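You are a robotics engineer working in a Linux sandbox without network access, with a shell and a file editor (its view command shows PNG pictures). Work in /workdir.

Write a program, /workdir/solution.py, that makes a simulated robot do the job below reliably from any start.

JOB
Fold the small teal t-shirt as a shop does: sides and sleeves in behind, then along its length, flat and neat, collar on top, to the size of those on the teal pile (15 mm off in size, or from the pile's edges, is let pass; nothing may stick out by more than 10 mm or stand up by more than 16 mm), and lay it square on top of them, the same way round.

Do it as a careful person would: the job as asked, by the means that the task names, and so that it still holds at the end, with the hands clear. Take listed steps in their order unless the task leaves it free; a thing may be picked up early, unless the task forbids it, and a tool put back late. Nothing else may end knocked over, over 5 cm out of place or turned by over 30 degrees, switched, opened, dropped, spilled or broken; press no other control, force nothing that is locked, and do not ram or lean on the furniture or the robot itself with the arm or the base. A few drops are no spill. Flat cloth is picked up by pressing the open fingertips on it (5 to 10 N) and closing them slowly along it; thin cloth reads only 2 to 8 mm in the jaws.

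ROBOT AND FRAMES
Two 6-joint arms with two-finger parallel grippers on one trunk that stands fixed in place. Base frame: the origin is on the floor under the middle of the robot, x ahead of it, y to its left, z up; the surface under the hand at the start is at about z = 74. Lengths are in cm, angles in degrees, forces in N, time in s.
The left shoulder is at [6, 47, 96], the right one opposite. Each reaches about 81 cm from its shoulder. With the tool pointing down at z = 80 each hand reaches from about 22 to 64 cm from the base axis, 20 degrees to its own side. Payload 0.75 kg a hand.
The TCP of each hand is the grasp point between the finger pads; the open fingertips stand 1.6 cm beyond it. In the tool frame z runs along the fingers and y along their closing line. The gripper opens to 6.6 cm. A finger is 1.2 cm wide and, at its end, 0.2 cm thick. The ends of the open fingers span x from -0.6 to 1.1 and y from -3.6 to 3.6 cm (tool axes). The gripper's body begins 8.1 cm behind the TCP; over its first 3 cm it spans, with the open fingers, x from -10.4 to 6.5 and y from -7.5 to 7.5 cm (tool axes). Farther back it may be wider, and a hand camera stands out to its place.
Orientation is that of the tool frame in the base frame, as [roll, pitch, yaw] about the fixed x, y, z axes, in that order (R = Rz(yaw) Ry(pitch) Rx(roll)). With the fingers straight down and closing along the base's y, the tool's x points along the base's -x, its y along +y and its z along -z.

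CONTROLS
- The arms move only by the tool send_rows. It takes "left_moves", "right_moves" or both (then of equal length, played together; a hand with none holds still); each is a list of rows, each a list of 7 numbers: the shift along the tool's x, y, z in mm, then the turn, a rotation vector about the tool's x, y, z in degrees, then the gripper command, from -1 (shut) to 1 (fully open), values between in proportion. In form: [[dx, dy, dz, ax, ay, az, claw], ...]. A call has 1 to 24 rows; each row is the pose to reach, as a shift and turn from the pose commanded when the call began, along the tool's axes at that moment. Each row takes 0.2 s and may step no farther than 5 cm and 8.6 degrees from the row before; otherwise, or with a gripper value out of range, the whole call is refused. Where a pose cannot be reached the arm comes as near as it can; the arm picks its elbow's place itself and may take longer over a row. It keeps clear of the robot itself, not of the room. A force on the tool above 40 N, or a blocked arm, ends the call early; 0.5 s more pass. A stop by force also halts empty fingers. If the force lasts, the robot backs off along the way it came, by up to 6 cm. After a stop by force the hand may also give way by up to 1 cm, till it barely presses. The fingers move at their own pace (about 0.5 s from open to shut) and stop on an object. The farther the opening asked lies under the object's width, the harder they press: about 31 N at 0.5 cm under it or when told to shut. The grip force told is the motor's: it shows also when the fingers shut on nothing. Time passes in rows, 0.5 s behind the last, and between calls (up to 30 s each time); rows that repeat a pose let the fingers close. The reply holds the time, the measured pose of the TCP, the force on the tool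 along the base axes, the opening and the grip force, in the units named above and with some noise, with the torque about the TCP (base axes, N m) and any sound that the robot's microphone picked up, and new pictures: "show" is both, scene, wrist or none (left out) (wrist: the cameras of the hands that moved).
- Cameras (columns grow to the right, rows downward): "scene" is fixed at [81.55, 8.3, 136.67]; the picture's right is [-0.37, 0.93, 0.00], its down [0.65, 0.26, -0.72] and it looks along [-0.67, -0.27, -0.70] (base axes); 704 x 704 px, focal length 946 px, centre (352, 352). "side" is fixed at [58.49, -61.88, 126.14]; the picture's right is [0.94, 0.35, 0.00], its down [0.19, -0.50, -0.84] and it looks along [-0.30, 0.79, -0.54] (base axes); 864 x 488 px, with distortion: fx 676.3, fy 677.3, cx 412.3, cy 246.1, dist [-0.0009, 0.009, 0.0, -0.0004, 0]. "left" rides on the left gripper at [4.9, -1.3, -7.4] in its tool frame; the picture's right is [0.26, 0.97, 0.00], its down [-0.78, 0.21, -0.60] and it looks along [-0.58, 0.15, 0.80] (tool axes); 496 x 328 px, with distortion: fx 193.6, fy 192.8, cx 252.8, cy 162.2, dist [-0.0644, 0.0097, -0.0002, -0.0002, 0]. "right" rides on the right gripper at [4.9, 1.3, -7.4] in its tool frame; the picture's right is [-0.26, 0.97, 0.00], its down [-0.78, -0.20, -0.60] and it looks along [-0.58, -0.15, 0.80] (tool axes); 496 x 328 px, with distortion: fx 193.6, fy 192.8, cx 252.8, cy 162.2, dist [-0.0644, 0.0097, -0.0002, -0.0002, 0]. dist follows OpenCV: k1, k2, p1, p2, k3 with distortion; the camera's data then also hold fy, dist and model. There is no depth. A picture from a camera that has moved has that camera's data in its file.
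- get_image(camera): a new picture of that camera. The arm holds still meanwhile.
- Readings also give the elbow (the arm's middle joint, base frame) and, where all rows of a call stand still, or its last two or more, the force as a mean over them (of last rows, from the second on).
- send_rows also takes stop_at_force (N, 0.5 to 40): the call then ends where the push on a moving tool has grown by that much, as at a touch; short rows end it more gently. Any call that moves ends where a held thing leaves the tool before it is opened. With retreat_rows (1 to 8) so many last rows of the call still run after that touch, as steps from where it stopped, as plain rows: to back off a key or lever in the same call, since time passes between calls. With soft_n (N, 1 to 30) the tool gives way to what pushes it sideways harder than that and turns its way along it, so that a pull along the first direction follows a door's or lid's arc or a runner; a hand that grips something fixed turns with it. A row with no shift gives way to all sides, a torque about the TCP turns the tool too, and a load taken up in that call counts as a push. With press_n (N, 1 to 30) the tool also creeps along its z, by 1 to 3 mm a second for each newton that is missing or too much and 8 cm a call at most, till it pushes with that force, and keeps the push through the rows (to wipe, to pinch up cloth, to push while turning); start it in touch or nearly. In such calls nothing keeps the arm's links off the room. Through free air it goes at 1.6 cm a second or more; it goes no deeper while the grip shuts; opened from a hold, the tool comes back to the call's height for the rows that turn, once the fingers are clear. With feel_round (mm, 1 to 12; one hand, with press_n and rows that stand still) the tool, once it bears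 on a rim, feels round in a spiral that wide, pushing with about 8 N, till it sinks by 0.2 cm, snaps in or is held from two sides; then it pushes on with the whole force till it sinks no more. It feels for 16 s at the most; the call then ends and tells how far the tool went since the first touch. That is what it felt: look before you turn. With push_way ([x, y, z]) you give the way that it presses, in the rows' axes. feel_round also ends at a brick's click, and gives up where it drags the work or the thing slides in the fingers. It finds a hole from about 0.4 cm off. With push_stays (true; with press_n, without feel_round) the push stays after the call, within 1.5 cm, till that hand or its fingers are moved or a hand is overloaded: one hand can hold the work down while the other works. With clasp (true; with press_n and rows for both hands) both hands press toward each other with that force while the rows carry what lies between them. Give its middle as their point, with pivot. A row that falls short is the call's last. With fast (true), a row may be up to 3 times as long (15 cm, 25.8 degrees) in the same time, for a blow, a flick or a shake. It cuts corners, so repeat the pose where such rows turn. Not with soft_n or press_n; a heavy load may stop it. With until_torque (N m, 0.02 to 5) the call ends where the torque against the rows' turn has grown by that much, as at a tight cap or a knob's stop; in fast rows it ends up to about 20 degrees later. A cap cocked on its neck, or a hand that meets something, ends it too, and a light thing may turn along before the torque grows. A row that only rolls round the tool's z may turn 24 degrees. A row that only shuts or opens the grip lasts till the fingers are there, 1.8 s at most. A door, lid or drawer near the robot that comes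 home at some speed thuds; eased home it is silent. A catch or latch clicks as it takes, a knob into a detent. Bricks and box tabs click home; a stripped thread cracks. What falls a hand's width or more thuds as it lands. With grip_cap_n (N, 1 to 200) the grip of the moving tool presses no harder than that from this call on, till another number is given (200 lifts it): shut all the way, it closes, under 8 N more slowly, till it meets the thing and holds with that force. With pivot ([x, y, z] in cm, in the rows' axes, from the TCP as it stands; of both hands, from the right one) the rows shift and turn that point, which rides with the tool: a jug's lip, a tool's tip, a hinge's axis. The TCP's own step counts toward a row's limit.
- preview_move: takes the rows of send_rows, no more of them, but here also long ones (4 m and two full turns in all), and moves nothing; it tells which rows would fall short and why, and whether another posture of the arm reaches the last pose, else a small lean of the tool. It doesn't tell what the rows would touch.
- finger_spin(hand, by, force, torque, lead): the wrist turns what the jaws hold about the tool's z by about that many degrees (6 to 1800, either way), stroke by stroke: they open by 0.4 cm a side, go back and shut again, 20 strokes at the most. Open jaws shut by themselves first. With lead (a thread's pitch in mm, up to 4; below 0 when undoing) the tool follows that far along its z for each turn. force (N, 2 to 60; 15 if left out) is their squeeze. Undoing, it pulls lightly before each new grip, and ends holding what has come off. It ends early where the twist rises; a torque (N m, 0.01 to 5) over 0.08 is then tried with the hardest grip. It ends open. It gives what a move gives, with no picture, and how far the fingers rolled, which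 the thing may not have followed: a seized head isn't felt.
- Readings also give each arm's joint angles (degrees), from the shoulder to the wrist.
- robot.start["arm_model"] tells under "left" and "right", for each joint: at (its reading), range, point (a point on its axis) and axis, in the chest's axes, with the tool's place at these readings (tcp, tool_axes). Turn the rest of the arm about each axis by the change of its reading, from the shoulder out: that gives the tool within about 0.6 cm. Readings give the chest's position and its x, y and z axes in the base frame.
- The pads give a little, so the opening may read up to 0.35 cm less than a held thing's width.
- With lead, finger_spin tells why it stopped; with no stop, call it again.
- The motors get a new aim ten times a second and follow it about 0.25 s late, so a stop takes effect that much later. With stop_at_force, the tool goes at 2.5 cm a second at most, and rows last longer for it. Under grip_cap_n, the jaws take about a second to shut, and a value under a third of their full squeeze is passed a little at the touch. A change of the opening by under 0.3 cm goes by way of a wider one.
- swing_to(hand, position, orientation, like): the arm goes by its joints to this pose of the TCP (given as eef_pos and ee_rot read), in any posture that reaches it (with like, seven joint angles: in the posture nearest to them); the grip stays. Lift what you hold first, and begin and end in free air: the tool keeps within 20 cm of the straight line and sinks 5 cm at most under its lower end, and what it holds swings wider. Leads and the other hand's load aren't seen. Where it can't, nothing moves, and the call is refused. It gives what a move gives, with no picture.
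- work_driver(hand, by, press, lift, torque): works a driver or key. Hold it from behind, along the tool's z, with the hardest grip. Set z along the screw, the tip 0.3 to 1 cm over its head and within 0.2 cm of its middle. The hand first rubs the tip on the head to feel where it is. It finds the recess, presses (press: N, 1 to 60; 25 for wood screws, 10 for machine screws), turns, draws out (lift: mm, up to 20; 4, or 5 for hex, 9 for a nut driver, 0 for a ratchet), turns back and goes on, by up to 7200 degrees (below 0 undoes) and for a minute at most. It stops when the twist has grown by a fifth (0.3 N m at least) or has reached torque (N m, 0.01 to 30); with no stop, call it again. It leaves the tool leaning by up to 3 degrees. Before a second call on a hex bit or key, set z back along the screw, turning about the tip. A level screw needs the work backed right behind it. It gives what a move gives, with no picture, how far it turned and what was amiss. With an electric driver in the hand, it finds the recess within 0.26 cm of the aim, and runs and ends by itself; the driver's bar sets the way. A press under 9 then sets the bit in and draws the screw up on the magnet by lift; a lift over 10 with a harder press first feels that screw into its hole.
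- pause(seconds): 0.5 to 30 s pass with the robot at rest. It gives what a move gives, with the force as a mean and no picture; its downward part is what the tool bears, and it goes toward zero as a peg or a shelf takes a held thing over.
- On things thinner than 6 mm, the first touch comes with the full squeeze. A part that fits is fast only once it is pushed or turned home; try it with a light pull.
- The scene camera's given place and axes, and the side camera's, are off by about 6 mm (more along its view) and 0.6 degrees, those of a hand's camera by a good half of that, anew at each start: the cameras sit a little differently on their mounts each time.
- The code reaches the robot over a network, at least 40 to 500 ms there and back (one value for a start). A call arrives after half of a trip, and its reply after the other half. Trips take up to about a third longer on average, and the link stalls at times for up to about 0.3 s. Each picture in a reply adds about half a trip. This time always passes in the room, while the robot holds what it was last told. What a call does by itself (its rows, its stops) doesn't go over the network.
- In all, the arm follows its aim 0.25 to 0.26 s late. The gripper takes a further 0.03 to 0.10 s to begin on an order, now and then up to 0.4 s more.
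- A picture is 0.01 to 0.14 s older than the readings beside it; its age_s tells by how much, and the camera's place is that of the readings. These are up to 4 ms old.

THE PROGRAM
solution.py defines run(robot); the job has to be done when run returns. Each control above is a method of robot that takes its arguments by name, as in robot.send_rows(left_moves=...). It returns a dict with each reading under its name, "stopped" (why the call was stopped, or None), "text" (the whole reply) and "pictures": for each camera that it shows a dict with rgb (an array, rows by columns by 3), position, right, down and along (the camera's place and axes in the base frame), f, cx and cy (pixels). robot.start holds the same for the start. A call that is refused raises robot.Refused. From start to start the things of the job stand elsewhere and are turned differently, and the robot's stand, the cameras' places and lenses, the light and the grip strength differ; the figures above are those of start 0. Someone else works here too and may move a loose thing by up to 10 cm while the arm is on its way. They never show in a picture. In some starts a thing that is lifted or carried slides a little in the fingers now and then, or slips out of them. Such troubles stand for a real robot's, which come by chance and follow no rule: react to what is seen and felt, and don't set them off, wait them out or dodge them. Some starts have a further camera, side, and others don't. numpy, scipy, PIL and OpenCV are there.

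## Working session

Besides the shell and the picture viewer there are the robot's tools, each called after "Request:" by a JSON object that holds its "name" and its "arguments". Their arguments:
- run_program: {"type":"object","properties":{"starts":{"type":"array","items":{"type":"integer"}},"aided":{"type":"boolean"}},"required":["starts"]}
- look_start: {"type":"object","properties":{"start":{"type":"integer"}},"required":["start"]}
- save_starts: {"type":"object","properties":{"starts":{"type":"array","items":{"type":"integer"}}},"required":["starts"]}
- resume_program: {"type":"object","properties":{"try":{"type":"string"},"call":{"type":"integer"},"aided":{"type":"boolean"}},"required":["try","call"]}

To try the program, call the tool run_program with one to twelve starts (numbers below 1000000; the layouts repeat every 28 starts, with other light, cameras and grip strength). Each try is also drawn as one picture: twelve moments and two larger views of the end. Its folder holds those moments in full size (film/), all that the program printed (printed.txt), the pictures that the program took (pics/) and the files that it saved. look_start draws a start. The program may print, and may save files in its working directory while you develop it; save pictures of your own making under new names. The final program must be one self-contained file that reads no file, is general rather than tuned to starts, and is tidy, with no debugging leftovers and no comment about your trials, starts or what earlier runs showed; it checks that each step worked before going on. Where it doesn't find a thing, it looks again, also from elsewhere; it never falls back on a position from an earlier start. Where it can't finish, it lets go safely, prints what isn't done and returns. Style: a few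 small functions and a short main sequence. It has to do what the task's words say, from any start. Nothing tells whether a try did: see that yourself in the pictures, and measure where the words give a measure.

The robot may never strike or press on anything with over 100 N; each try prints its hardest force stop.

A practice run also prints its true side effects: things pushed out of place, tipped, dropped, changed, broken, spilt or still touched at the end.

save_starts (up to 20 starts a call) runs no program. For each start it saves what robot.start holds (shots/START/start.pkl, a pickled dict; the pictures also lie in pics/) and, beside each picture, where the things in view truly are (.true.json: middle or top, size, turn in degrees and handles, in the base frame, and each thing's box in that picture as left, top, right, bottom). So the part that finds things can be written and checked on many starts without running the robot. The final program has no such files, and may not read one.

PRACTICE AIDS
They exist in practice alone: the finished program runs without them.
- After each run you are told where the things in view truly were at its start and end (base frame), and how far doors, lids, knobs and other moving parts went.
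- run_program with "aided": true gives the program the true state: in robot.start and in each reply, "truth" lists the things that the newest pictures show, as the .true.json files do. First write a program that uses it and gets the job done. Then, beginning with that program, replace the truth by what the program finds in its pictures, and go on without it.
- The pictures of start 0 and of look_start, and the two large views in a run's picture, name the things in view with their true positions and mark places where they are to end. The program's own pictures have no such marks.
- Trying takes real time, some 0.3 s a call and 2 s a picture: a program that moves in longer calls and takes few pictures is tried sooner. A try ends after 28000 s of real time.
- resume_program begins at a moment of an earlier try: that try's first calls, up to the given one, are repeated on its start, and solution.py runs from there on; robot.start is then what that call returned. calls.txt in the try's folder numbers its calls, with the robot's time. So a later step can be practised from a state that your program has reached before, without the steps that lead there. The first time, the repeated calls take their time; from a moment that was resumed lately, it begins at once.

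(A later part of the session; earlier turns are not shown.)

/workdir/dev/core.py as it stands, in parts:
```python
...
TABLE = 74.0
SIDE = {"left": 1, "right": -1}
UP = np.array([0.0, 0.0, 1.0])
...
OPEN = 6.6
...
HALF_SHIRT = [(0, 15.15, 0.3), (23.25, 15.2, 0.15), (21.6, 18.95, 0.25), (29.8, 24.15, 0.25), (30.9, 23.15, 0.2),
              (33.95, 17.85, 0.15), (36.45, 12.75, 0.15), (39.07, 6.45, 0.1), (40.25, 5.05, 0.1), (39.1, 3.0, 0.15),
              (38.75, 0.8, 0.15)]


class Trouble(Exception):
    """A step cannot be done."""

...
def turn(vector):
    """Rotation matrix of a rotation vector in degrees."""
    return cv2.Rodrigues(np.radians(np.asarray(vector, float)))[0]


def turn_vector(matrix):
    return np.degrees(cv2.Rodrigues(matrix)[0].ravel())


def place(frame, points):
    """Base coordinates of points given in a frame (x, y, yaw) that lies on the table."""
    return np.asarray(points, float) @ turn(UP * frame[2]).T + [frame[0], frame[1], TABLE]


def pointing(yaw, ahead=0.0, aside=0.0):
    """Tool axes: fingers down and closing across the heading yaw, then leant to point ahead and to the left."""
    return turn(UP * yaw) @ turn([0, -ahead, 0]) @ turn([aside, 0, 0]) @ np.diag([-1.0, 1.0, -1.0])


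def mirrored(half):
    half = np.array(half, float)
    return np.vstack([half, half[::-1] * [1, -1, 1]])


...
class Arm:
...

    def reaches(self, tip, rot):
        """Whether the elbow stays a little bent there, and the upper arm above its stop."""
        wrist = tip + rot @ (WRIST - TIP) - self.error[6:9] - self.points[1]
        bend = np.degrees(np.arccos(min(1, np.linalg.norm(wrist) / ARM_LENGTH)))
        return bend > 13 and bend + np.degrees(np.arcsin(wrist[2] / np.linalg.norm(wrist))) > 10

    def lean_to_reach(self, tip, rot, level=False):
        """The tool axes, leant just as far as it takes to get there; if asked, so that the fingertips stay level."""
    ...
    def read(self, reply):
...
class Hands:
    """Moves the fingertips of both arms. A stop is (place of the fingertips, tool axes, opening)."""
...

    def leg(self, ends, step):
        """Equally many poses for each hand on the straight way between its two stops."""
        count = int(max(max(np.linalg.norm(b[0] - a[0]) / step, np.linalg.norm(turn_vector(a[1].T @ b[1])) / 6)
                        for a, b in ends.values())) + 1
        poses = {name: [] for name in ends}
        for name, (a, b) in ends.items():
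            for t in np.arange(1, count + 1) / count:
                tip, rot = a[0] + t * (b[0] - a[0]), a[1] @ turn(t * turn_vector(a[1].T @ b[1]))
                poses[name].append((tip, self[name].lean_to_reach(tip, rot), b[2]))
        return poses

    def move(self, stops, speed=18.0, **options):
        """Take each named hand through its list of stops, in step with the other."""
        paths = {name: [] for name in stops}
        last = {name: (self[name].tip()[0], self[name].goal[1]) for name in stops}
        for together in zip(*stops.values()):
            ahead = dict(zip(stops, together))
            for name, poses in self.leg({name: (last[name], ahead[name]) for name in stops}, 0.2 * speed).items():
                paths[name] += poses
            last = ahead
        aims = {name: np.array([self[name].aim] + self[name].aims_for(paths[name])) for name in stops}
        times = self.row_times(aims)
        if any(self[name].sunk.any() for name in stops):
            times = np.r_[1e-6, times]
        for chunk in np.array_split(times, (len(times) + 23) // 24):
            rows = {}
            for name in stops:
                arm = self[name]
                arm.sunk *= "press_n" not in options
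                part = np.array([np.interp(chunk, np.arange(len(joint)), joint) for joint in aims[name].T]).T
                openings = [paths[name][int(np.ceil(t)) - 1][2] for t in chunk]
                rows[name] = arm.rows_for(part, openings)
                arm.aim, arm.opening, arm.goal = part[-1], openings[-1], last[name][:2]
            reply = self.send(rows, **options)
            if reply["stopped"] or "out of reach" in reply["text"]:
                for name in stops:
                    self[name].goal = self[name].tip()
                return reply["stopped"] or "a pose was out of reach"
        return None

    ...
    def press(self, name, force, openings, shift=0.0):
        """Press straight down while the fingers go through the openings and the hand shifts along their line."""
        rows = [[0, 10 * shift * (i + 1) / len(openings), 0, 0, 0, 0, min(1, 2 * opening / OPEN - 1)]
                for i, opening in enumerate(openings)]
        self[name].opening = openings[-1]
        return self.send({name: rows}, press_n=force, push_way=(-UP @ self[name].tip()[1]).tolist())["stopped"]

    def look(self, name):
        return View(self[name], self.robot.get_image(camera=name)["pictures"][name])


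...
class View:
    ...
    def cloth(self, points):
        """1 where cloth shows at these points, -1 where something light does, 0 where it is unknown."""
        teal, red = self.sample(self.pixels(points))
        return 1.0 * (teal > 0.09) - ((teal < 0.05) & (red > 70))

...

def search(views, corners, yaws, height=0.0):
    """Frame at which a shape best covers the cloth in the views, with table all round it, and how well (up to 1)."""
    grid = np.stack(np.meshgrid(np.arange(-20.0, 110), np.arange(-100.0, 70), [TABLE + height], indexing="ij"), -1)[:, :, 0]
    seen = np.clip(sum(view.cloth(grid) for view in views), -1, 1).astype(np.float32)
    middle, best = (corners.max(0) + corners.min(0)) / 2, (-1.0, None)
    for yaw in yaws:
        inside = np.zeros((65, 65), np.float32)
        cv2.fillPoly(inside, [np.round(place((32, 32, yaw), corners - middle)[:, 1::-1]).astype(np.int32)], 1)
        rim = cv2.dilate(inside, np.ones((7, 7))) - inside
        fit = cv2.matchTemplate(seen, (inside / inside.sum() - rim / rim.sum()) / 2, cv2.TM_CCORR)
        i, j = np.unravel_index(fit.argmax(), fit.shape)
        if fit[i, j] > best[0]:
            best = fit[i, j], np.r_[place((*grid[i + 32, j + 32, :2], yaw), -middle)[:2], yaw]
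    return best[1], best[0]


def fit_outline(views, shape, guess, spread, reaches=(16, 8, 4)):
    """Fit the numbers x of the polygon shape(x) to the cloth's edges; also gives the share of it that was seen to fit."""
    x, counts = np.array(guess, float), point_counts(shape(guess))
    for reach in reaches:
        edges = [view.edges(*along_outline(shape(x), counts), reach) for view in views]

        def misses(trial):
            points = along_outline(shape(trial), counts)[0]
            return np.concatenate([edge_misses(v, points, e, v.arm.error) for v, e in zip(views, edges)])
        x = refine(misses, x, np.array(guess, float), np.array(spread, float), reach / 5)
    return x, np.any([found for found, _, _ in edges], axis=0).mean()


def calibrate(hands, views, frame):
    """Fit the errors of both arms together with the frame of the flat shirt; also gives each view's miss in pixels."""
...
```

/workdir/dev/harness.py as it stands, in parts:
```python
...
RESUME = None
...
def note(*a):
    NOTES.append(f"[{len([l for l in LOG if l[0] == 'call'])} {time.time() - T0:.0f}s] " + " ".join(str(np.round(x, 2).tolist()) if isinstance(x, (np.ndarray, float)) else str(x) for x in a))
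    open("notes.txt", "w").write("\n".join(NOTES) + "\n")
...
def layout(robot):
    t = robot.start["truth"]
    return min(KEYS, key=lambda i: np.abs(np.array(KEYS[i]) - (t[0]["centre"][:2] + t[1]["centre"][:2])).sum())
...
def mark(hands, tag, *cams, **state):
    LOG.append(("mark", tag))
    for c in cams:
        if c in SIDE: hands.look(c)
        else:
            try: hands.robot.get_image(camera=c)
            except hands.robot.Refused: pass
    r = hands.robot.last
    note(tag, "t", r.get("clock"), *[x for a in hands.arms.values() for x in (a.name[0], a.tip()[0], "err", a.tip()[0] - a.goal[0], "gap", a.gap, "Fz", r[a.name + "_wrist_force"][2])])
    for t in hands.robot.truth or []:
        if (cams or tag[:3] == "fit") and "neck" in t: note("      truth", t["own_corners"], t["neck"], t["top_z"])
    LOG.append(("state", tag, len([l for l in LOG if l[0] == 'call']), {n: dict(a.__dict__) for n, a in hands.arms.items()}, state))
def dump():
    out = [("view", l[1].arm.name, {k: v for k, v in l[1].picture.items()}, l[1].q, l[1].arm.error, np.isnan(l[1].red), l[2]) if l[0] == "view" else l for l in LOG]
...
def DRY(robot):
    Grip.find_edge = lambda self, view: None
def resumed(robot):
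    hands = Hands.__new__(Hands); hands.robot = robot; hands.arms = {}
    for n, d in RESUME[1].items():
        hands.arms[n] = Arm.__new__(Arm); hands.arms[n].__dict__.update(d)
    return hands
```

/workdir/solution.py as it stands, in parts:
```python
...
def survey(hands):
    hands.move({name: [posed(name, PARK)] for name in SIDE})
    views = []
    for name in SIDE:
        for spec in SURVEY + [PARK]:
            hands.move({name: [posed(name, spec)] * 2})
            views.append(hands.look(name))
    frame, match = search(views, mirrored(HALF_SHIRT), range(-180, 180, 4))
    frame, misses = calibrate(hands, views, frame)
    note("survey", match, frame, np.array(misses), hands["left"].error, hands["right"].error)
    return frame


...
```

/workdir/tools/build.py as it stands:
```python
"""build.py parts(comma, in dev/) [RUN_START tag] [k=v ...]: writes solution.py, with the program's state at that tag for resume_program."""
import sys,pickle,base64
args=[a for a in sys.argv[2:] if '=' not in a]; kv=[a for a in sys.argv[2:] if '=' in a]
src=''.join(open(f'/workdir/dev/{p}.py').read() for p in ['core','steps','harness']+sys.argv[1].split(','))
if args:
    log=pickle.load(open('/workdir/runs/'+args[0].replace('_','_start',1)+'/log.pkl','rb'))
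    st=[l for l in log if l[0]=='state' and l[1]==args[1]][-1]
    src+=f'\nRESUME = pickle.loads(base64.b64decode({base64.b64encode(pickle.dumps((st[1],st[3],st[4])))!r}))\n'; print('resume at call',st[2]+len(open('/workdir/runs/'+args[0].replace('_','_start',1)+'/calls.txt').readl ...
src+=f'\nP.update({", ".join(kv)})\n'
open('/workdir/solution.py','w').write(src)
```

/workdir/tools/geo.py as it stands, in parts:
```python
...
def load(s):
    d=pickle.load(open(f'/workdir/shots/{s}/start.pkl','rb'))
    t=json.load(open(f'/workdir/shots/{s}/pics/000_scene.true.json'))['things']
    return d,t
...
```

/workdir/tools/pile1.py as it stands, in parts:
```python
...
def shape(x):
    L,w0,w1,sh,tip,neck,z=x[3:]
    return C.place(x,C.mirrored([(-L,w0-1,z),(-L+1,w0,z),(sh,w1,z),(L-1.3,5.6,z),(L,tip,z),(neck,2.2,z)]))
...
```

```bash
cd /workdir && mkdir -p dev/old && cp dev/core.py dev/steps.py dev/harness.py dev/old/ && mv dev/e*.py dev/side.py dev/lib0.py dev/old/ && python - <<'E'
import re
s=open('dev/core.py').read()
a=s.index('def search('); b=s.index('def fit_outline(')
s=s[:a]+'''def search(views, shape, guess, reach, turns):
    """Shift and turn the polygon shape(guess) to where it best covers the cloth in the views, with table all round it."""
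    corners = shape(np.r_[0, 0, 0, guess[3:]]) - UP * TABLE
    middle = (corners.max(0) + corners.min(0)) / 2
    steps = np.arange(-reach - 32.0, reach + 33)
    grid = place(guess, middle) + np.stack(np.meshgrid(steps, steps, [0], indexing="ij"), -1)[:, :, 0]
    seen = np.clip(sum(view.cloth(grid) for view in views), -1, 1).astype(np.float32)
    best = (-np.inf, None)
    for yaw in guess[2] + np.array(turns):
        inside = np.zeros((65, 65), np.float32)
        cv2.fillPoly(inside, [np.round(place((32, 32, yaw), corners - middle)[:, 1::-1]).astype(np.int32)], 1)
        rim = cv2.dilate(inside, np.ones((7, 7))) - inside
        fit = cv2.matchTemplate(seen, inside / inside.sum() - rim / rim.sum(), cv2.TM_CCORR)
        i, j = np.unravel_index(fit.argmax(), fit.shape)
        if fit[i, j] > best[0]:
            best = fit[i, j], np.r_[place((*grid[i + 32, j + 32, :2], yaw), -middle)[:2], yaw, guess[3:]]
    return best[1]


'''+s[b:]
open('dev/core.py','w').write(s)
E
cat > dev/steps.py <<'E'


# ---------------------------------------------------------------- finding things

# Where the left hand looks from (x, y, z, yaw, lean ahead, lean aside); the right hand mirrors it.
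SURVEY = [(36, 12, 106, 0, -10, 0), (33, 2, 96, 75, 0, 0), (52, 4, 92, 50, 0, -25), (48, 13, 86, 10, -5, 0),
          (38, 24, 94, -45, 25, 0), (29, 8, 87, -70, 0, 0), (42, 4, 94, -160, 0, 0), (44, 10, 100, -90, 0, 0)]
OVERVIEWS = [[(35, 11, 98, 75, -10, 0), (53, 11, 95, 75, -12, 0)], [(45, 14, 102, 20, -10, 0), (30, 14, 100, 20, -5, 0)]]
PARK = (38, 32, 100, -30, 0, 0)


def posed(name, spec):
    x, y, z, yaw, ahead, aside = spec
    return np.array([x, SIDE[name] * y, z], float), pointing(SIDE[name] * yaw, ahead, SIDE[name] * aside), OPEN


def park(hands):
    hands.move({name: [posed(name, PARK)] for name in SIDE})


def shirt_outline(x):
    """x: the frame at the middle of the hem, then for each folded side, right first, its width at hem and shoulder."""
    left, right = (np.array([(0, fold[0], 0.6), (41.75 - 0.416 * fold[1], fold[1], 0.5)] + HALF_SHIRT[7:]
                            if len(fold) else HALF_SHIRT) for fold in (x[5:7], x[3:5]))
    return place(x, np.vstack([left, right[::-1] * [1, -1, 1]]))


def packet_outline(x):
    """x: the frame at the middle of the folded shirt, half its length, and half its width at the fold and the collar."""
    return place(x, mirrored([(-x[3], x[4], 1), (x[3], x[5], 0.8)]))


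def pile_outline(x):
    return place(x, mirrored(HALF_PILE))


def stacked_outline(x):
    return packet_outline(x) + UP * PILE_HEIGHT


def survey(hands):
    """Find the flat shirt, and learn from its outline how far the arms are off their readings."""
    for _ in range(3):
        park(hands)
        views = []
        for name in SIDE:
            for spec in SURVEY + [PARK]:
                hands.move({name: [posed(name, spec)] * 2})
                views.append(hands.look(name))
        frame, misses = calibrate(hands, views, search(views, shirt_outline, np.array([25.0, 0, 0]), 30, range(-90, 90, 4)))
        note("survey", frame, np.array(misses), hands["left"].error, hands["right"].error)
        if np.percentile(misses, 80, method="lower") < 1:
            return frame
        for arm in hands.arms.values():
            arm.error = 0 * arm.error
    raise Trouble("no flat teal shirt was found")


def look_over_table(hands, attempt):
    views = []
    for spec in OVERVIEWS[attempt]:
        hands.move({name: [posed(name, spec)] * 2 for name in SIDE})
        views += [hands.look(name) for name in SIDE]
    return views


def look_over_pile(hands, frame, attempt):
    views = []
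    for yaw in [(-50, 30, 110), (150, 70, -10, -90)][attempt]:
        rot = pointing(yaw, -15)
        hands.move({"right": [(place(frame, UP * (PILE_HEIGHT + 15 + 5 * attempt)) - rot[:, 0] * 7, rot, OPEN)] * 2})
        views.append(hands.look("right"))
    return views


def locate(hands, what, shape, guess, reach=12, quarter_turns=1):
    """The numbers x with which shape(x) fits the thing near the guess; looks again from elsewhere if the fit is poor."""
    views, guess = [], np.array(guess, float)
    spread = np.r_[5, 5, 10, np.full(len(guess) - 3, 2.5)]
    mark(hands, "ov " + what)
    for attempt in range(2):
        on_pile = shape in (pile_outline, stacked_outline)
        views += look_over_pile(hands, guess, attempt) if on_pile else look_over_table(hands, attempt)
        starts = [search(views, shape, guess + UP * 90 * i, reach, range(-24, 25, 4) if quarter_turns == 1 else range(-44, 45, 4))
                  for i in range(quarter_turns)]
        fits = [fit_outline(views, shape, start, spread, (24, 16, 8, 3)) for start in starts]
        x, share = max(fits, key=lambda fit: fit[1])
        note("fit", what, x, [round(f[1], 2) for f in fits], "guess", guess[:3], "start", starts[0][:3])
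        if share > 0.6:
            mark(hands, "fit " + what, "side", outline=shape(x), x=x)
            return x
    raise Trouble(f"the {what} is not to be seen in its proper shape")


# ---------------------------------------------------------------- handling

def raised(stop, height):
    return (stop[0] + UP * height, *stop[1:])


def heading(yaw):
    return turn(UP * yaw)[:, 0]


def is_near(frame, goal, distance, angle):
    return np.linalg.norm(frame[:2] - goal[:2]) < distance and abs(frame[2] - goal[2]) < angle


def drag(hands, start, goal, contacts):
    """Press the fingertips on the cloth and slide it from frame to frame. A contact is a stop given in that frame."""
    ways = {name: [(place(f, spot), hands[name].lean_to_reach(place(f, spot) - UP, turn(UP * f[2]) @ rot, level=True), opening)
                   for f in np.linspace(start[:3], goal, 4)] for name, (spot, rot, opening) in contacts.items()}
    hands.move({name: [raised(way[0], height) for height in (10, 4, 0.8)] for name, way in ways.items()})
    hands.move({name: [(*hands[name].tip(), way[0][2])] * 6 for name, way in ways.items()}, press_n=3)
    hands.move({name: [(np.r_[tip[:2], hands[name].tip()[0][2]], rot, opening) for tip, rot, opening in way[1:]]
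                for name, way in ways.items()}, speed=5, press_n=3)
    mark(hands, "dragged")
    hands.move({name: [(*raised(hands[name].tip(), height), way[0][2]) for height in (2, 12)] for name, way in ways.items()})


class Grip:
    """A pinch at the cloth's edge: one fingertip stands bite inside it, the other comes over the table from outside.

    The hand has the heading yaw; outside is to its left if side is 1, and to its right if it is -1.
    """

    def __init__(self, arm, edge, yaw, side, bite, lean=0.0, dip=2.5):
        self.arm, self.name, self.edge, self.side, self.bite, self.dip = arm, arm.name, edge, side, bite, dip
        self.rot, self.ahead, self.out = pointing(yaw, lean), heading(yaw), heading(yaw + 90 * side)

    def spot(self):
        """Where the inner fingertip stands."""
        return np.r_[(self.edge - self.out * self.bite)[:2], TABLE]

    def stop(self):
        span = self.bite + 1.3
        away = (self.edge - self.arm.points[1]) * [1, 1, 0]
        tip = self.spot() + self.out * span / 2 - 0.25 * away / np.linalg.norm(away)
        rot = self.rot
        for spot in (tip - UP, self.spot()):
            rot = self.arm.lean_to_reach(spot, rot, level=True)
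        return tip, turn(-self.ahead * self.side * self.dip) @ rot, span

    def hover(self):
        return (*raised(self.stop(), 8)[:2], OPEN)

    def find_edge(self, view):
        steps = np.arange(-3.5, 3.5, 0.05)
        lines = self.edge + steps[:, None, None] * self.out + np.linspace(-0.4, 0.4, 5)[:, None] * self.ahead
        shift = steps[np.cumsum(view.cloth(lines).sum(1)).argmax()]
        note("edge shift", shift)
        self.edge = self.edge + shift * self.out

    def holds(self):
        return 0.07 < self.arm.gap < 1.8


def pinch(hands, grip):
    """Gather the cloth against the inner fingertip; bite deeper if the fingers come up empty."""
    name, arm, force = grip.name, grip.arm, P["force"]
    for _ in range(3):
        if arm.tip()[0][2] < TABLE + 3:
            hands.move({name: [(*raised(arm.tip(), 4), arm.opening)]})
        hands.move({name: [grip.hover()] * 2})
        mark(hands, "hover " + name)
        grip.find_edge(hands.look(name))
        hands.move({name: [raised(grip.stop(), height) for height in (5, 3, grip.edge[2] - TABLE + 0.6)]}, speed=10)
        hands.press(name, force, [arm.opening] * 6)
        mark(hands, "pressed " + name, name)
        for _ in range(3):
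            steps = list(np.linspace(arm.gap, 0, int(arm.gap / 0.32) + 1)[1:]) + [0, 0]
            if P["pm"]:
                tip, rot = arm.tip()
                if not hands.move({name: [(tip - grip.out * P["pm"] * (arm.gap - gap) / 2, rot, gap) for gap in steps]}, press_n=force, push_way=(-UP @ rot).tolist()):
                    break
            elif not hands.press(name, force, steps, -1.3 * grip.side * arm.gap / 2):
                break
        mark(hands, "pinched " + name, name)
        if grip.holds():
            return
        grip.bite += 0.4
    raise Trouble(f"the {name} hand gets no hold of the cloth")


def follow(hands, grips, stop, points, speed=10):
    """Take the hands through stop(grip, *point) for all points, going on after a halt; tells if they still hold."""
    for _ in range(4):
        ways = {grip.name: [stop(grip, *point) for point in points] for grip in grips}
        halted = hands.move(ways, speed=speed)
        if not halted or not all(grip.holds() for grip in grips):
            return all(grip.holds() for grip in grips)
        nearest = np.argmin([np.linalg.norm(tip - grips[0].arm.tip()[0]) for tip, _, _ in ways[grips[0].name]])
        points = points[min(nearest + 1, len(points) - 1):]
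    raise Trouble(f"the hands keep being halted ({halted})")


def lift(hands, grips, stop, points):
    """Pinch and raise the cloth; if a hand loses it, lay it back and take hold again."""
    for _ in range(3):
        for grip in grips:
            if not grip.holds():
                pinch(hands, grip)
        if follow(hands, grips, stop, points):
            return
        hands.move({grip.name: [(grip.spot() + UP * (0.8 if grip.holds() else 5), grip.stop()[1], 0)] for grip in grips}, speed=10)
        for grip in grips:
            grip.bite += 0 if grip.holds() else 0.4
    raise Trouble("the cloth keeps slipping from the fingers")


def carry(hands, grips, stop, points, speed=10):
    if not follow(hands, grips, stop, points, speed):
        raise Trouble("the cloth slipped from the fingers")


def release(hands, outs, opening=2.6):
    """Open the fingers and brush the pinched edge out flat, each hand in its direction."""
    hands.move({name: [(hands[name].goal[0] + out * far + UP * high, hands[name].goal[1], opening)
                       for far, high in ((0.2, 0.1), (0.9, 0.3), (2.9, 1.1), (3, 6))] for name, out in outs.items()}, speed=7)


# ---------------------------------------------------------------- steps

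WORK_PLACE = np.array([27.2, 0.6, 0.0])  # frame of the shirt at which both hands reach its hem and its sleeves
PACKET_PLACE = np.array([38.0, 11.0, 180.0])
PILE_PLACE = np.array([38.0, -18.0, 8.0])  # where both hands reach over the pile
HALF_WIDTH = 8.7


def slide_shirt(hands, shirt):
    for _ in range(4):
        if is_near(shirt, WORK_PLACE, 1.5, 3):
            return shirt
        way = WORK_PLACE[:2] - shirt[:2]
        along = 22 + 10 * way[0] / max(4, np.linalg.norm(way))
        drag(hands, shirt, WORK_PLACE, {name: ((along, 13 * side, 0.1), pointing(-40 * side), 4) for name, side in SIDE.items()})
        shirt = locate(hands, "shirt", shirt_outline, WORK_PLACE)
    raise Trouble("the shirt does not slide to where both hands reach it")


def fold_side(hands, shirt, side):
    """Fold one side in, with one hand at its cuff and the other at the corner of the hem."""
    far, near = ("left", "right")[::side]
    yaw, inward = shirt[2], heading(shirt[2] - 90 * side)
    cuff = Grip(hands[far], place(shirt, (P["su"], side * (18.95 + 0.634 * (P["su"] - 21.6)), 0.3)), yaw + 32 * side, side, P["sb"])
    hem = Grip(hands[near], place(shirt, (P["hu"], 15.15 * side, 0.3)), yaw + 30 * side, side, P["hb"])

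    def stop(grip, across, up):
        reach, share = (place(shirt, (0, side * 9.2, 0)) - grip.spot()) @ inward, (across + 1) / 2
        tip = grip.spot() + inward * (2 * share * reach - P["short"][grip is hem] * max(across, 0)) + UP * (0.3 + up * reach)
        if grip is hem:
            return tip + UP * 0.7 * share, turn([30 * side * share, 0, 0]) @ turn(UP * -33 * side * share) @ grip.stop()[1], 0
        return tip + UP * (P["lay"] + 0.15 * side) * share, pointing(yaw - 32 * side * across), 0

    hands.move({far: [raised(cuff.hover(), 6), cuff.hover()], near: [(np.array([33, -10 * side, 92]), *hem.hover()[1:]), hem.hover()]})
    lift(hands, [cuff, hem], stop, [(-0.8, 0.35), (-0.4, 0.65), (0, P["apex"])])
    mark(hands, "top")
    carry(hands, [cuff, hem], stop, [(0.45, 0.42), (0.8, 0.08), (1, 0)])
    mark(hands, "laid", "left", "right", "side")
    release(hands, {far: heading(yaw - 125 * side), near: inward})
    hands.move({name: [(hands[name].goal[0] + [0, 20 * s, 8], pointing(0), OPEN)] for name, s in SIDE.items()})
    return locate(hands, f"side{side}", shirt_outline, np.r_[shirt, HALF_WIDTH, HALF_WIDTH])


def fold_length(hands, strip):
    """Lay the hem on the collar, holding it by both corners."""
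    yaw, ahead = strip[2], heading(strip[2])
    widths = {"right": strip[3:5], "left": strip[5:7]}
    grips = [Grip(hands[name], place(strip, (0, side * (widths[name][0] - P["lin"]), 0.4)), yaw - P["lh"] * side, -side, P["lb"], lean=38, dip=P["ldip"])
             for name, side in SIDE.items()]
    hem_middle, shoulder_middle = (widths["left"] - widths["right"]) / 2
    skew = heading(yaw + 90) * (shoulder_middle - hem_middle)

    def stop(grip, across, up):
        reach, share = (place(strip, (P["uf"], 0, 0)) - grip.spot()) @ ahead, (across + 1) / 2
        tip = grip.spot() + share * (2 * reach * ahead + skew + UP * P["llay"]) + UP * up * reach
        return tip, turn(UP * -grip.side * (2 * P["lh"] - 180) * share) @ grip.stop()[1], 0

    hands.move({grip.name: [(grip.hover()[0] + [8, 8 * SIDE[grip.name], 8], *grip.hover()[1:]), grip.hover()] for grip in grips})
    lift(hands, grips, stop, [(-0.9, 0.2), (-0.5, 0.55), (0, 0.85)])
    mark(hands, "top3", "side")
    carry(hands, grips, stop, [(0.3, 0.72 + P["over"]), (0.65, 0.37 + P["over"])])
    mark(hands, "mid3", "left", "right", "side")
    carry(hands, grips, stop, [(0.88, 0.13 + P["over"] / 2), (1, 0)])
    mark(hands, "laid3", "left", "right", "side")
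    release(hands, {name: heading(yaw + (P["lh"] - 90) * side) for name, side in SIDE.items()})
    hands.move({name: [posed(name, (50, 18, 92, -40, 10, 0))] for name in SIDE})
    middle = place(strip, (30, shoulder_middle, 0))
    return locate(hands, "packet", packet_outline, [*middle[:2], yaw, 10.3, HALF_WIDTH, HALF_WIDTH])


def turn_packet(hands, packet):
    """Slide the folded shirt round till its fold lies ahead, so that turning it over brings the collar ahead."""
    for _ in range(5):
        if is_near(packet, PACKET_PLACE, 2.5, 7):
            return packet
        angle = np.clip(PACKET_PLACE[2] - packet[2], -110, 110)
        goal = np.r_[PACKET_PLACE[:2], packet[2] + angle]
        park(hands)
        drag(hands, packet, goal, {"left": (UP * 1.5, pointing(-55 - packet[2]), OPEN)})
        packet = locate(hands, "turned", packet_outline, np.r_[goal, packet[3:]])
    raise Trouble("the folded shirt does not slide round")


def shove(hands, pile, goal):
    """Push the lowest shirt of the pile from its side along an arc; where it is pushed decides how it turns."""
    side, angle = np.sign(pile[1] - goal[1]), goal[2] - pile[2]
    chord = (goal - pile[:3]) * [1, 1, 0]
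    forward, leftward, _ = turn(-UP * (pile[2] + angle / 2)) @ chord
    along = np.clip((53 * np.radians(angle) + 9 * side * forward) / leftward, -5, 5)
    way = []
    for t in np.linspace(-3 / abs(leftward), 1, 7):
        frame = pile[:3] + t * (turn(UP * angle * (t - 1) / 2) @ chord * np.sinc(t * angle / 360) / np.sinc(angle / 360) + UP * angle)
        tip = place(frame, (along, 9.5 * side, P["pz"]))
        way.append((tip, hands["right"].lean_to_reach(tip, pointing(frame[2] - 90 * side, 40), level=True), OPEN))
    hands.move({"right": [raised(way[0], height) for height in (15, 3, 1, 0)]})
    mark(hands, "beside", "side")
    hands.move({"right": way[1:]}, speed=6)
    mark(hands, "shoved", "side"); note("along", along, "goal", goal)
    back = way[-1][0] + 2 * heading(goal[2] + 90 * side)
    hands.move({"right": [(back + UP * height, *way[-1][1:]) for height in (1, 15)]})


def move_pile(hands, pile, goal, shape):
    for _ in range(4):
        if abs(pile[1] - goal[1]) < 2.5:
            return pile
        shove(hands, pile, goal)
        pile = locate(hands, "pile", shape, np.r_[goal, pile[3:]])
    raise Trouble("the pile does not slide")


def stack(hands, packet, pile):
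    """Lift the folded shirt by its fold, and pour it on the pile the other side up."""
    edge = np.r_[place(packet, (-packet[3], 0, 0))[:2], packet[2] - 180]
    grips = [Grip(hands[name], place(edge, (0, P["tv"] * side, 1)), edge[2] - 90 * side, side, P["tb"], lean=30, dip=4) for name, side in SIDE.items()]

    def stop(grip, frame, along, height, pitch):
        rot = turn(UP * frame[2]) @ turn([0, -pitch, 0]) @ pointing(-90 * grip.side, 30)
        return place(frame, (along + grip.bite * (1 if frame is pile else -1), P["tv"] * grip.side, height)), rot, 0

    hands.move({grip.name: [raised(grip.hover(), 8), grip.hover()] for grip in grips})
    lift(hands, grips, stop, [(edge, -1, 3, 0), (edge, -6, 8, 0)])
    carry(hands, grips, stop, [(edge, -10, 15, 0), (edge, -10, 25, 0), (pile, 8, 28, 20)])
    mark(hands, "hung", "side", "left", "right")
    pour = [(7, 18), (5, 16), (0, 13), (-5, 8.5), (-9, 4.5), (-11.3, 1.8)]
    carry(hands, grips, stop, [(pile, along, PILE_HEIGHT + height + P["ph"], 20) for along, height in pour[:3]], speed=8)
    mark(hands, "draped", "side", "left", "right")
    carry(hands, grips, stop, [(pile, along, PILE_HEIGHT + height, 20) for along, height in pour[3:]], speed=7)
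    mark(hands, "placed", "side", "left", "right")
    release(hands, {name: -heading(pile[2]) for name in SIDE}, 3.5)
    park(hands)
    return locate(hands, "stack", stacked_outline, np.r_[pile, packet[3:]])


def experiment(robot):
    if RESUME:
        hands = resumed(robot); tag, _, state = RESUME; x = state["x"]; home = state.get("home")
    else:
        P.update(VAR.get(layout(robot), {}) if "truth" in robot.start else {})
        hands = Hands(robot); tag = "start"
    note(P)
    step = ["start", "fit shirt", "fit side-1", "fit side1", "fit packet", "fit turned", "ready"].index(tag)
    if step < 1: x = slide_shirt(hands, survey(hands))
    if step < 2: x = fold_side(hands, x, -1)
    if step < 3: x = fold_side(hands, x, 1)
    if P["until"] < 4: return
    if step < 4: x = fold_length(hands, x)
    if P["until"] < 5: return
    if step < 6: x = turn_packet(hands, x)
    if step < 6:
        park(hands)
        home = locate(hands, "pile", pile_outline, [38, -43, 0], 25, 4)
        pile = move_pile(hands, home, PILE_PLACE, pile_outline)
        mark(hands, "ready", x=x, home=home, pile=pile)
    else: pile = state["pile"]
    top = stack(hands, x, pile)
    move_pile(hands, np.r_[pile, top[3:]], home, stacked_outline)
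    park(hands)
    mark(hands, "done", "side", "scene")


P = dict(force=4, pm=0, su=27.0, sb=1.5, hu=1.5, hb=2.2, short=(0.0, 0.4), lay=1.45, apex=0.76,
         lin=0.9, lh=125, lb=1.8, ldip=3, uf=20.4, llay=2.2, over=0.03, pz=0.7, tv=6.5, tb=3, ph=0, until=9)
VAR = {}
E
python - <<'E'
s=open('/workdir/dev/core.py').read()
s=s.replace('''              (38.75, 0.8, 0.15)]
''','''              (38.75, 0.8, 0.15)]
# The same for the top shirt of the pile, from its middle.
HALF_PILE = [(-9.5, 7, 5.35), (-8.5, 8, 5.35), (7, 8.65, 5.35), (8.2, 5.6, 5.35), (9.5, 4.5, 5.35), (8.6, 2.2, 5.35)]
PILE_HEIGHT = 6.1
''')
open('/workdir/dev/core.py','w').write(s)
s=open('/workdir/dev/harness.py').read()
s=s.replace('''    for t in hands.robot.truth or []:
        if (cams or tag[:3] == "fit") and "neck" in t: note("      truth", t["own_corners"], t["neck"], t["top_z"])
''','''    for t in hands.robot.truth or []:
        if (cams or tag[:3] == "fit") and "neck" in t: note("      truth", t["own_corners"], t["neck"], t["top_z"])
    if tag in ("fit pile", "shoved", "placed", "fit stack", "done"): note("      pile", [t["centre"] + [round(t["yaw"] + 90, 1)] for t in hands.robot.truth or [] if "neck" not in t])
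''').replace('''    Grip.find_edge = lambda self, view: None
''','''    Grip.find_edge = lambda self, view: None
    real, t = search, robot.start["truth"][1]
    globals()["search"] = lambda views, shape, guess, reach, turns: real(views, shape, guess, reach, turns) if reach == 30 else np.r_[t["centre"][:2], t["yaw"] + 90] if reach == 25 else guess
''')
open('/workdir/dev/harness.py','w').write(s)
E
cat > dev/v17.py <<'E'
VAR = {8: {}, 5: dict(pm=1.2, over=0.1), 0: dict(su=28, lh=105, lin=1.5), 15: dict(pm=1.2, sb=2.0, lb=2.4), 23: dict(short=(-0.8, 0.4), over=0.1, ph=-1), 20: dict(pm=1.2, su=28, hb=1.7, hu=2, lh=105, lin=1.5, lb=2.4),
       25: dict(sb=2.0, short=(-0.8, 0.4), over=0.17), 27: dict(pm=1.5, apex=0.68, ph=-1), 11: dict(su=26, lin=0.5, lb=2.4, over=0.1), 22: dict(pm=1.2, lay=0.9, lh=115), 4: dict(su=28, sb=2.0, over=-0.03), 16: dict(pm=1.0, short=(-0.8, 0.4), lb=1.4, tb=2.3)}
E
python tools/build.py v17 && time python tools/dry.py 8 0 15 23 20 25 27 11 22 2>&1 | tail -20
```

```text
8 sim time 113 [77 5s] Traceback (most recent call last if step < 2: x = fold_side(hands, x, -1) | return locate(hands, f"side{side}", shirt_outline, np.r_[shirt, HALF_WIDTH, HALF_WIDTH]) | starts = [search(views, shape, guess + UP * 90 * i, reach, range(-24, 25, 4) if quarter_turns == 1 else range(-44, 45, 4)) | ~~~~~~^~~~~~~~~~~~~ | ValueError: operands could not be broadcast together with shapes (5,) (3,) | 
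0 sim time 115 [77 5s] Traceback (most recent call last if step < 2: x = fold_side(hands, x, -1) | return locate(hands, f"side{side}", shirt_outline, np.r_[shirt, HALF_WIDTH, HALF_WIDTH]) | starts = [search(views, shape, guess + UP * 90 * i, reach, range(-24, 25, 4) if quarter_turns == 1 else range(-44, 45, 4)) | ~~~~~~^~~~~~~~~~~~~ | ValueError: operands could not be broadcast together with shapes (5,) (3,) | 
15 sim time 114 [77 5s] Traceback (most recent call last if step < 2: x = fold_side(hands, x, -1) | return locate(hands, f"side{side}", shirt_outline, np.r_[shirt, HALF_WIDTH, HALF_WIDTH]) | starts = [search(views, shape, guess + UP * 90 * i, reach, range(-24, 25, 4) if quarter_turns == 1 else range(-44, 45, 4)) | ~~~~~~^~~~~~~~~~~~~ | ValueError: operands could not be broadcast together with shapes (5,) (3,) | 
23 sim time 112 [77 6s] Traceback (most recent call last if step < 2: x = fold_side(hands, x, -1) | return locate(hands, f"side{side}", shirt_outline, np.r_[shirt, HALF_WIDTH, HALF_WIDTH]) | starts = [search(views, shape, guess + UP * 90 * i, reach, range(-24, 25, 4) if quarter_turns == 1 else range(-44, 45, 4)) | ~~~~~~^~~~~~~~~~~~~ | ValueError: operands could not be broadcast together with shapes (5,) (3,) | 
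20 sim time 113 [77 6s] Traceback (most recent call last if step < 2: x = fold_side(hands, x, -1) | return locate(hands, f"side{side}", shirt_outline, np.r_[shirt, HALF_WIDTH, HALF_WIDTH]) | starts = [search(views, shape, guess + UP * 90 * i, reach, range(-24, 25, 4) if quarter_turns == 1 else range(-44, 45, 4)) | ~~~~~~^~~~~~~~~~~~~ | ValueError: operands could not be broadcast together with shapes (5,) (3,) | 
25 sim time 115 [77 6s] Traceback (most recent call last if step < 2: x = fold_side(hands, x, -1) | return locate(hands, f"side{side}", shirt_outline, np.r_[shirt, HALF_WIDTH, HALF_WIDTH]) | starts = [search(views, shape, guess + UP * 90 * i, reach, range(-24, 25, 4) if quarter_turns == 1 else range(-44, 45, 4)) | ~~~~~~^~~~~~~~~~~~~ | ValueError: operands could not be broadcast together with shapes (5,) (3,) | 
27 sim time 115 [77 6s] Traceback (most recent call last if step < 2: x = fold_side(hands, x, -1) | return locate(hands, f"side{side}", shirt_outline, np.r_[shirt, HALF_WIDTH, HALF_WIDTH]) | starts = [search(views, shape, guess + UP * 90 * i, reach, range(-24, 25, 4) if quarter_turns == 1 else range(-44, 45, 4)) | ~~~~~~^~~~~~~~~~~~~ | ValueError: operands could not be broadcast together with shapes (5,) (3,) | 
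11 sim time 112 [77 5s] Traceback (most recent call last if step < 2: x = fold_side(hands, x, -1) | return locate(hands, f"side{side}", shirt_outline, np.r_[shirt, HALF_WIDTH, HALF_WIDTH]) | starts = [search(views, shape, guess + UP * 90 * i, reach, range(-24, 25, 4) if quarter_turns == 1 else range(-44, 45, 4)) | ~~~~~~^~~~~~~~~~~~~ | ValueError: operands could not be broadcast together with shapes (5,) (3,) | 
22 sim time 115 [77 5s] Traceback (most recent call last if step < 2: x = fold_side(hands, x, -1) | return locate(hands, f"side{side}", shirt_outline, np.r_[shirt, HALF_WIDTH, HALF_WIDTH]) | starts = [search(views, shape, guess + UP * 90 * i, reach, range(-24, 25, 4) if quarter_turns == 1 else range(-44, 45, 4)) | ~~~~~~^~~~~~~~~~~~~ | ValueError: operands could not be broadcast together with shapes (5,) (3,) | 
real	0m51.928s
user	0m59.631s
sys	0m1.038s
```

```bash
cd /workdir && python - <<'E'
s=open('dev/steps.py').read()
a=s.index('def locate('); b=s.index('# ---------------------------------------------------------------- handling')
s=s[:a]+'''def locate(hands, what, shape, guess, reach=12, turns=(0,)):
    """The numbers x with which shape(x) fits the thing near the guess; looks again from elsewhere if the fit is poor."""
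    views, guess = [], np.array(guess, float)
    spread = np.r_[5, 5, 10, np.full(len(guess) - 3, 2.5)]
    mark(hands, "ov " + what)
    for attempt in range(2):
        on_pile = shape in (pile_outline, stacked_outline)
        views += look_over_pile(hands, guess, attempt) if on_pile else look_over_table(hands, attempt)
        starts = [search(views, shape, guess, reach, range(angle - 21, angle + 22, 3)) for angle in turns]
        fits = [fit_outline(views, shape, start, spread, (24, 16, 8, 3)) for start in starts]
        x, share = max(fits, key=lambda fit: fit[1])
        note("fit", what, x, [round(f[1], 2) for f in fits], "guess", guess[:3], "start", starts[0][:3])
        if share > 0.6:
            mark(hands, "fit " + what, "side", outline=shape(x), x=x)
            return x
    raise Trouble(f"the {what} is not to be seen in its proper shape")


'''+s[b:]
s=s.replace('[38, -43, 0], 25, 4)','[38, -43, 0], 25, range(-135, 181, 45))').replace('range(-90, 90, 4)','range(-180, 180, 4)')
open('dev/steps.py','w').write(s)
E
python tools/build.py v17 && time python tools/dry.py 8 15 23 20 25 27 11 2>&1 | tail -20
cat > tmp/t.py <<'E'
import sys,pickle,time,numpy as np
sys.path[:0]=['/workdir/dev','/workdir']
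import core, solution as S
np.set_printoptions(precision=2,suppress=True,linewidth=200)
for r,f,V in pickle.load(open('/workdir/tmp/pileviews.pkl','rb'))[::2]:
    t=time.time(); g=np.array([38,-43,0.])
    fits=[S.fit_outline(V,S.pile_outline,S.search(V,S.pile_outline,g,25,range(a-21,a+22,3)),[5,5,10],(24,16,8,3)) for a in range(-135,181,45)]
    print(r,f,max(fits,key=lambda f:f[1])[0]-f,np.array([f[1] for f in fits]),np.array([f[0][2] for f in fits]).round(),round(time.time()-t,1))
E
python tmp/t.py
```

```text
8 sim time 152 [108 5s] Traceback (most recent call las if step < 4: x = fold_length(hands, x) | hands.move({grip.name: [(grip.hover()[0] + [8, 8 * SIDE[grip.name], 8], *grip.hover()[1:]), grip.hover()] for grip in grips}) | aims = {name: np.array([self[name].aim] + self[name].aims_for(paths[name])) for name in stops} | before, q = q, self.joints_for(tip, rot, q) | raise Trouble(f"the {self.name} arm has no posture for {tip.round()}") | sol.Trouble: the left arm has no posture for [45. 13. 92.] | 
15 sim time 154 [108 5s] Traceback (most recent call las if step < 4: x = fold_length(hands, x) | hands.move({grip.name: [(grip.hover()[0] + [8, 8 * SIDE[grip.name], 8], *grip.hover()[1:]), grip.hover()] for grip in grips}) | aims = {name: np.array([self[name].aim] + self[name].aims_for(paths[name])) for name in stops} | before, q = q, self.joints_for(tip, rot, q) | raise Trouble(f"the {self.name} arm has no posture for {tip.round()}") | sol.Trouble: the left arm has no posture for [45. 13. 93.] | 
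23 sim time 152 [108 5s] Traceback (most recent call las if step < 4: x = fold_length(hands, x) | hands.move({grip.name: [(grip.hover()[0] + [8, 8 * SIDE[grip.name], 8], *grip.hover()[1:]), grip.hover()] for grip in grips}) | aims = {name: np.array([self[name].aim] + self[name].aims_for(paths[name])) for name in stops} | before, q = q, self.joints_for(tip, rot, q) | raise Trouble(f"the {self.name} arm has no posture for {tip.round()}") | sol.Trouble: the left arm has no posture for [45. 13. 92.] | 
20 sim time 153 [108 6s] Traceback (most recent call las if step < 4: x = fold_length(hands, x) | hands.move({grip.name: [(grip.hover()[0] + [8, 8 * SIDE[grip.name], 8], *grip.hover()[1:]), grip.hover()] for grip in grips}) | aims = {name: np.array([self[name].aim] + self[name].aims_for(paths[name])) for name in stops} | before, q = q, self.joints_for(tip, rot, q) | raise Trouble(f"the {self.name} arm has no posture for {tip.round()}") | sol.Trouble: the left arm has no posture for [46. 13. 93.] | 
25 sim time 155 [108 6s] Traceback (most recent call las if step < 4: x = fold_length(hands, x) | hands.move({grip.name: [(grip.hover()[0] + [8, 8 * SIDE[grip.name], 8], *grip.hover()[1:]), grip.hover()] for grip in grips}) | aims = {name: np.array([self[name].aim] + self[name].aims_for(paths[name])) for name in stops} | before, q = q, self.joints_for(tip, rot, q) | raise Trouble(f"the {self.name} arm has no posture for {tip.round()}") | sol.Trouble: the left arm has no posture for [45. 13. 92.] | 
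27 sim time 155 [108 6s] Traceback (most recent call las if step < 4: x = fold_length(hands, x) | hands.move({grip.name: [(grip.hover()[0] + [8, 8 * SIDE[grip.name], 8], *grip.hover()[1:]), grip.hover()] for grip in grips}) | aims = {name: np.array([self[name].aim] + self[name].aims_for(paths[name])) for name in stops} | before, q = q, self.joints_for(tip, rot, q) | raise Trouble(f"the {self.name} arm has no posture for {tip.round()}") | sol.Trouble: the left arm has no posture for [45. 13. 93.] | 
11 sim time 152 [108 6s] Traceback (most recent call las if step < 4: x = fold_length(hands, x) | hands.move({grip.name: [(grip.hover()[0] + [8, 8 * SIDE[grip.name], 8], *grip.hover()[1:]), grip.hover()] for grip in grips}) | aims = {name: np.array([self[name].aim] + self[name].aims_for(paths[name])) for name in stops} | before, q = q, self.joints_for(tip, rot, q) | raise Trouble(f"the {self.name} arm has no posture for {tip.round()}") | sol.Trouble: the left arm has no posture for [45. 14. 92.] | 
runs/008_start1 [ 34.5 -43.9   3. ] [-0.01 -0.17  0.11] [0.66 0.26 0.32 0.93 0.9  0.42 0.27 0.65] [-173.  -88.  -76.    3.    3.   92.  106.  180.] 0.9
runs/008_start12 [ 45.5 -37.9  19. ] [ 0.16 -0.37  0.16] [0.61 0.2  0.33 0.96 0.96 0.52 0.4  0.63] [-159.  -71.  -67.   19.   19.  107.  108.  195.] 0.9
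runs/008_start2 [ 33.1 -36.4   1. ] [ 0.13 -0.39 -0.1 ] [0.64 0.37 0.44 0.93 0.87 0.37 0.62 0.64] [-174.  -98.   -6.    1.    2.   91.  176.  180.] 1.0
runs/008_start26 [ 36.  -37.2  17. ] [ 0.05 -0.06 -0.19] [0.6  0.25 0.48 0.94 0.94 0.51 0.31 0.65] [-162.  -77.  -70.   17.   17.  105.  112.  193.] 0.9
runs/008_start5 [ 44.8 -35.6 -10. ] [-0.11 -0.25 -0.27] [0.39 0.33 0.95 0.95 0.33 0.3  0.64 0.64] [-110. -108.  -10.  -10.   71.   78.  165.  166.] 0.6
runs/008_start8 [ 35.  -37.4  -5. ] [-0.36 -0.67 -0.7 ] [0.38 0.27 0.92 0.92 0.31 0.4  0.65 0.66] [-106. -101.   -6.   -5.   75.   82.  170.  170.] 0.7
runs/010_start1 [ 34.5 -43.9   3. ] [ 0.02 -0.17  0.11] [0.66 0.25 0.31 0.92 0.92 0.43 0.27 0.66] [-172.  -88.  -76.    3.    4.   92.  106.  180.] 0.8
runs/010_start5 [ 44.8 -35.6 -10. ] [-0.11 -0.2  -0.17] [0.38 0.35 0.94 0.95 0.31 0.31 0.66 0.65] [-110. -108.  -10.  -10.   71.   78.  165.  166.] 1.0
runs/010_start8 [ 35.  -37.4  -5. ] [-0.38 -0.68 -0.72] [0.37 0.26 0.92 0.92 0.34 0.42 0.65 0.66] [-106. -100.   -6.   -5.   75.   82.  170.  170.] 1.0
real	0m39.404s
user	0m48.448s
sys	0m1.128s
```

```bash
cd /workdir && python - <<'E'
s=open('dev/core.py').read()
a=s.index('    def leg('); b=s.index('    def move(')
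s=s[:a]+'''    def leg(self, ends, step):
        """Equally many poses for each hand on the straight way between its two stops."""
        changes = {}
        for name, (a, b) in ends.items():
            spin = UP * (self[name].yaw_at(*b[:2]) - self[name].yaw_at(*a[:2]))
            changes[name] = b[0] - a[0], spin, turn_vector(a[1].T @ turn(-spin) @ b[1])
        count = int((np.linalg.norm(list(changes.values()), axis=2) / [step, 6, 6]).max()) + 1
        poses = {name: [] for name in ends}
        for name, (a, b) in ends.items():
            shift, spin, tilt = changes[name]
            for t in np.arange(1, count + 1) / count:
                tip, rot = a[0] + t * shift, turn(t * spin) @ a[1] @ turn(t * tilt)
                poses[name].append((tip, self[name].lean_to_reach(tip, rot), b[2]))
        return poses

'''+s[b:]
s=s.replace('''    def reaches(self, tip, rot):''','''    def yaw_at(self, tip, rot):
        """Heading of the hand, counted so that the wrist never has to roll past its stop."""
        own = np.degrees(np.arctan2(*(tip - self.points[1])[1::-1]))
        return own + (np.degrees(np.arctan2(-rot[0, 1], rot[1, 1])) - own + 180) % 360 - 180

    def reaches(self, tip, rot):''')
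open('dev/core.py','w').write(s)
E
python tools/build.py v17 && time python tools/dry.py 8 15 23 20 25 27 11 2>&1 | tail -20
```

```text
8 sim time 368 [242 8s]       pile [[35.0, -37.4, 79.1, 
15 sim time 379 [244 9s]       pile [[42.1, -48.8, 79.1, 
23 sim time 368 [242 10s]       pile [[39.6, -36.6, 79.1 
20 sim time 373 [245 10s]       pile [[31.5, -41.1, 79.1 
25 sim time 378 [244 10s]       pile [[50.4, -49.1, 79.1 
27 sim time 376 [244 10s]       pile [[32.7, -47.5, 79.1 
11 sim time 369 [242 10s]       pile [[29.6, -37.3, 79.1 
real	1m7.669s
user	1m13.954s
sys	0m2.255s
```

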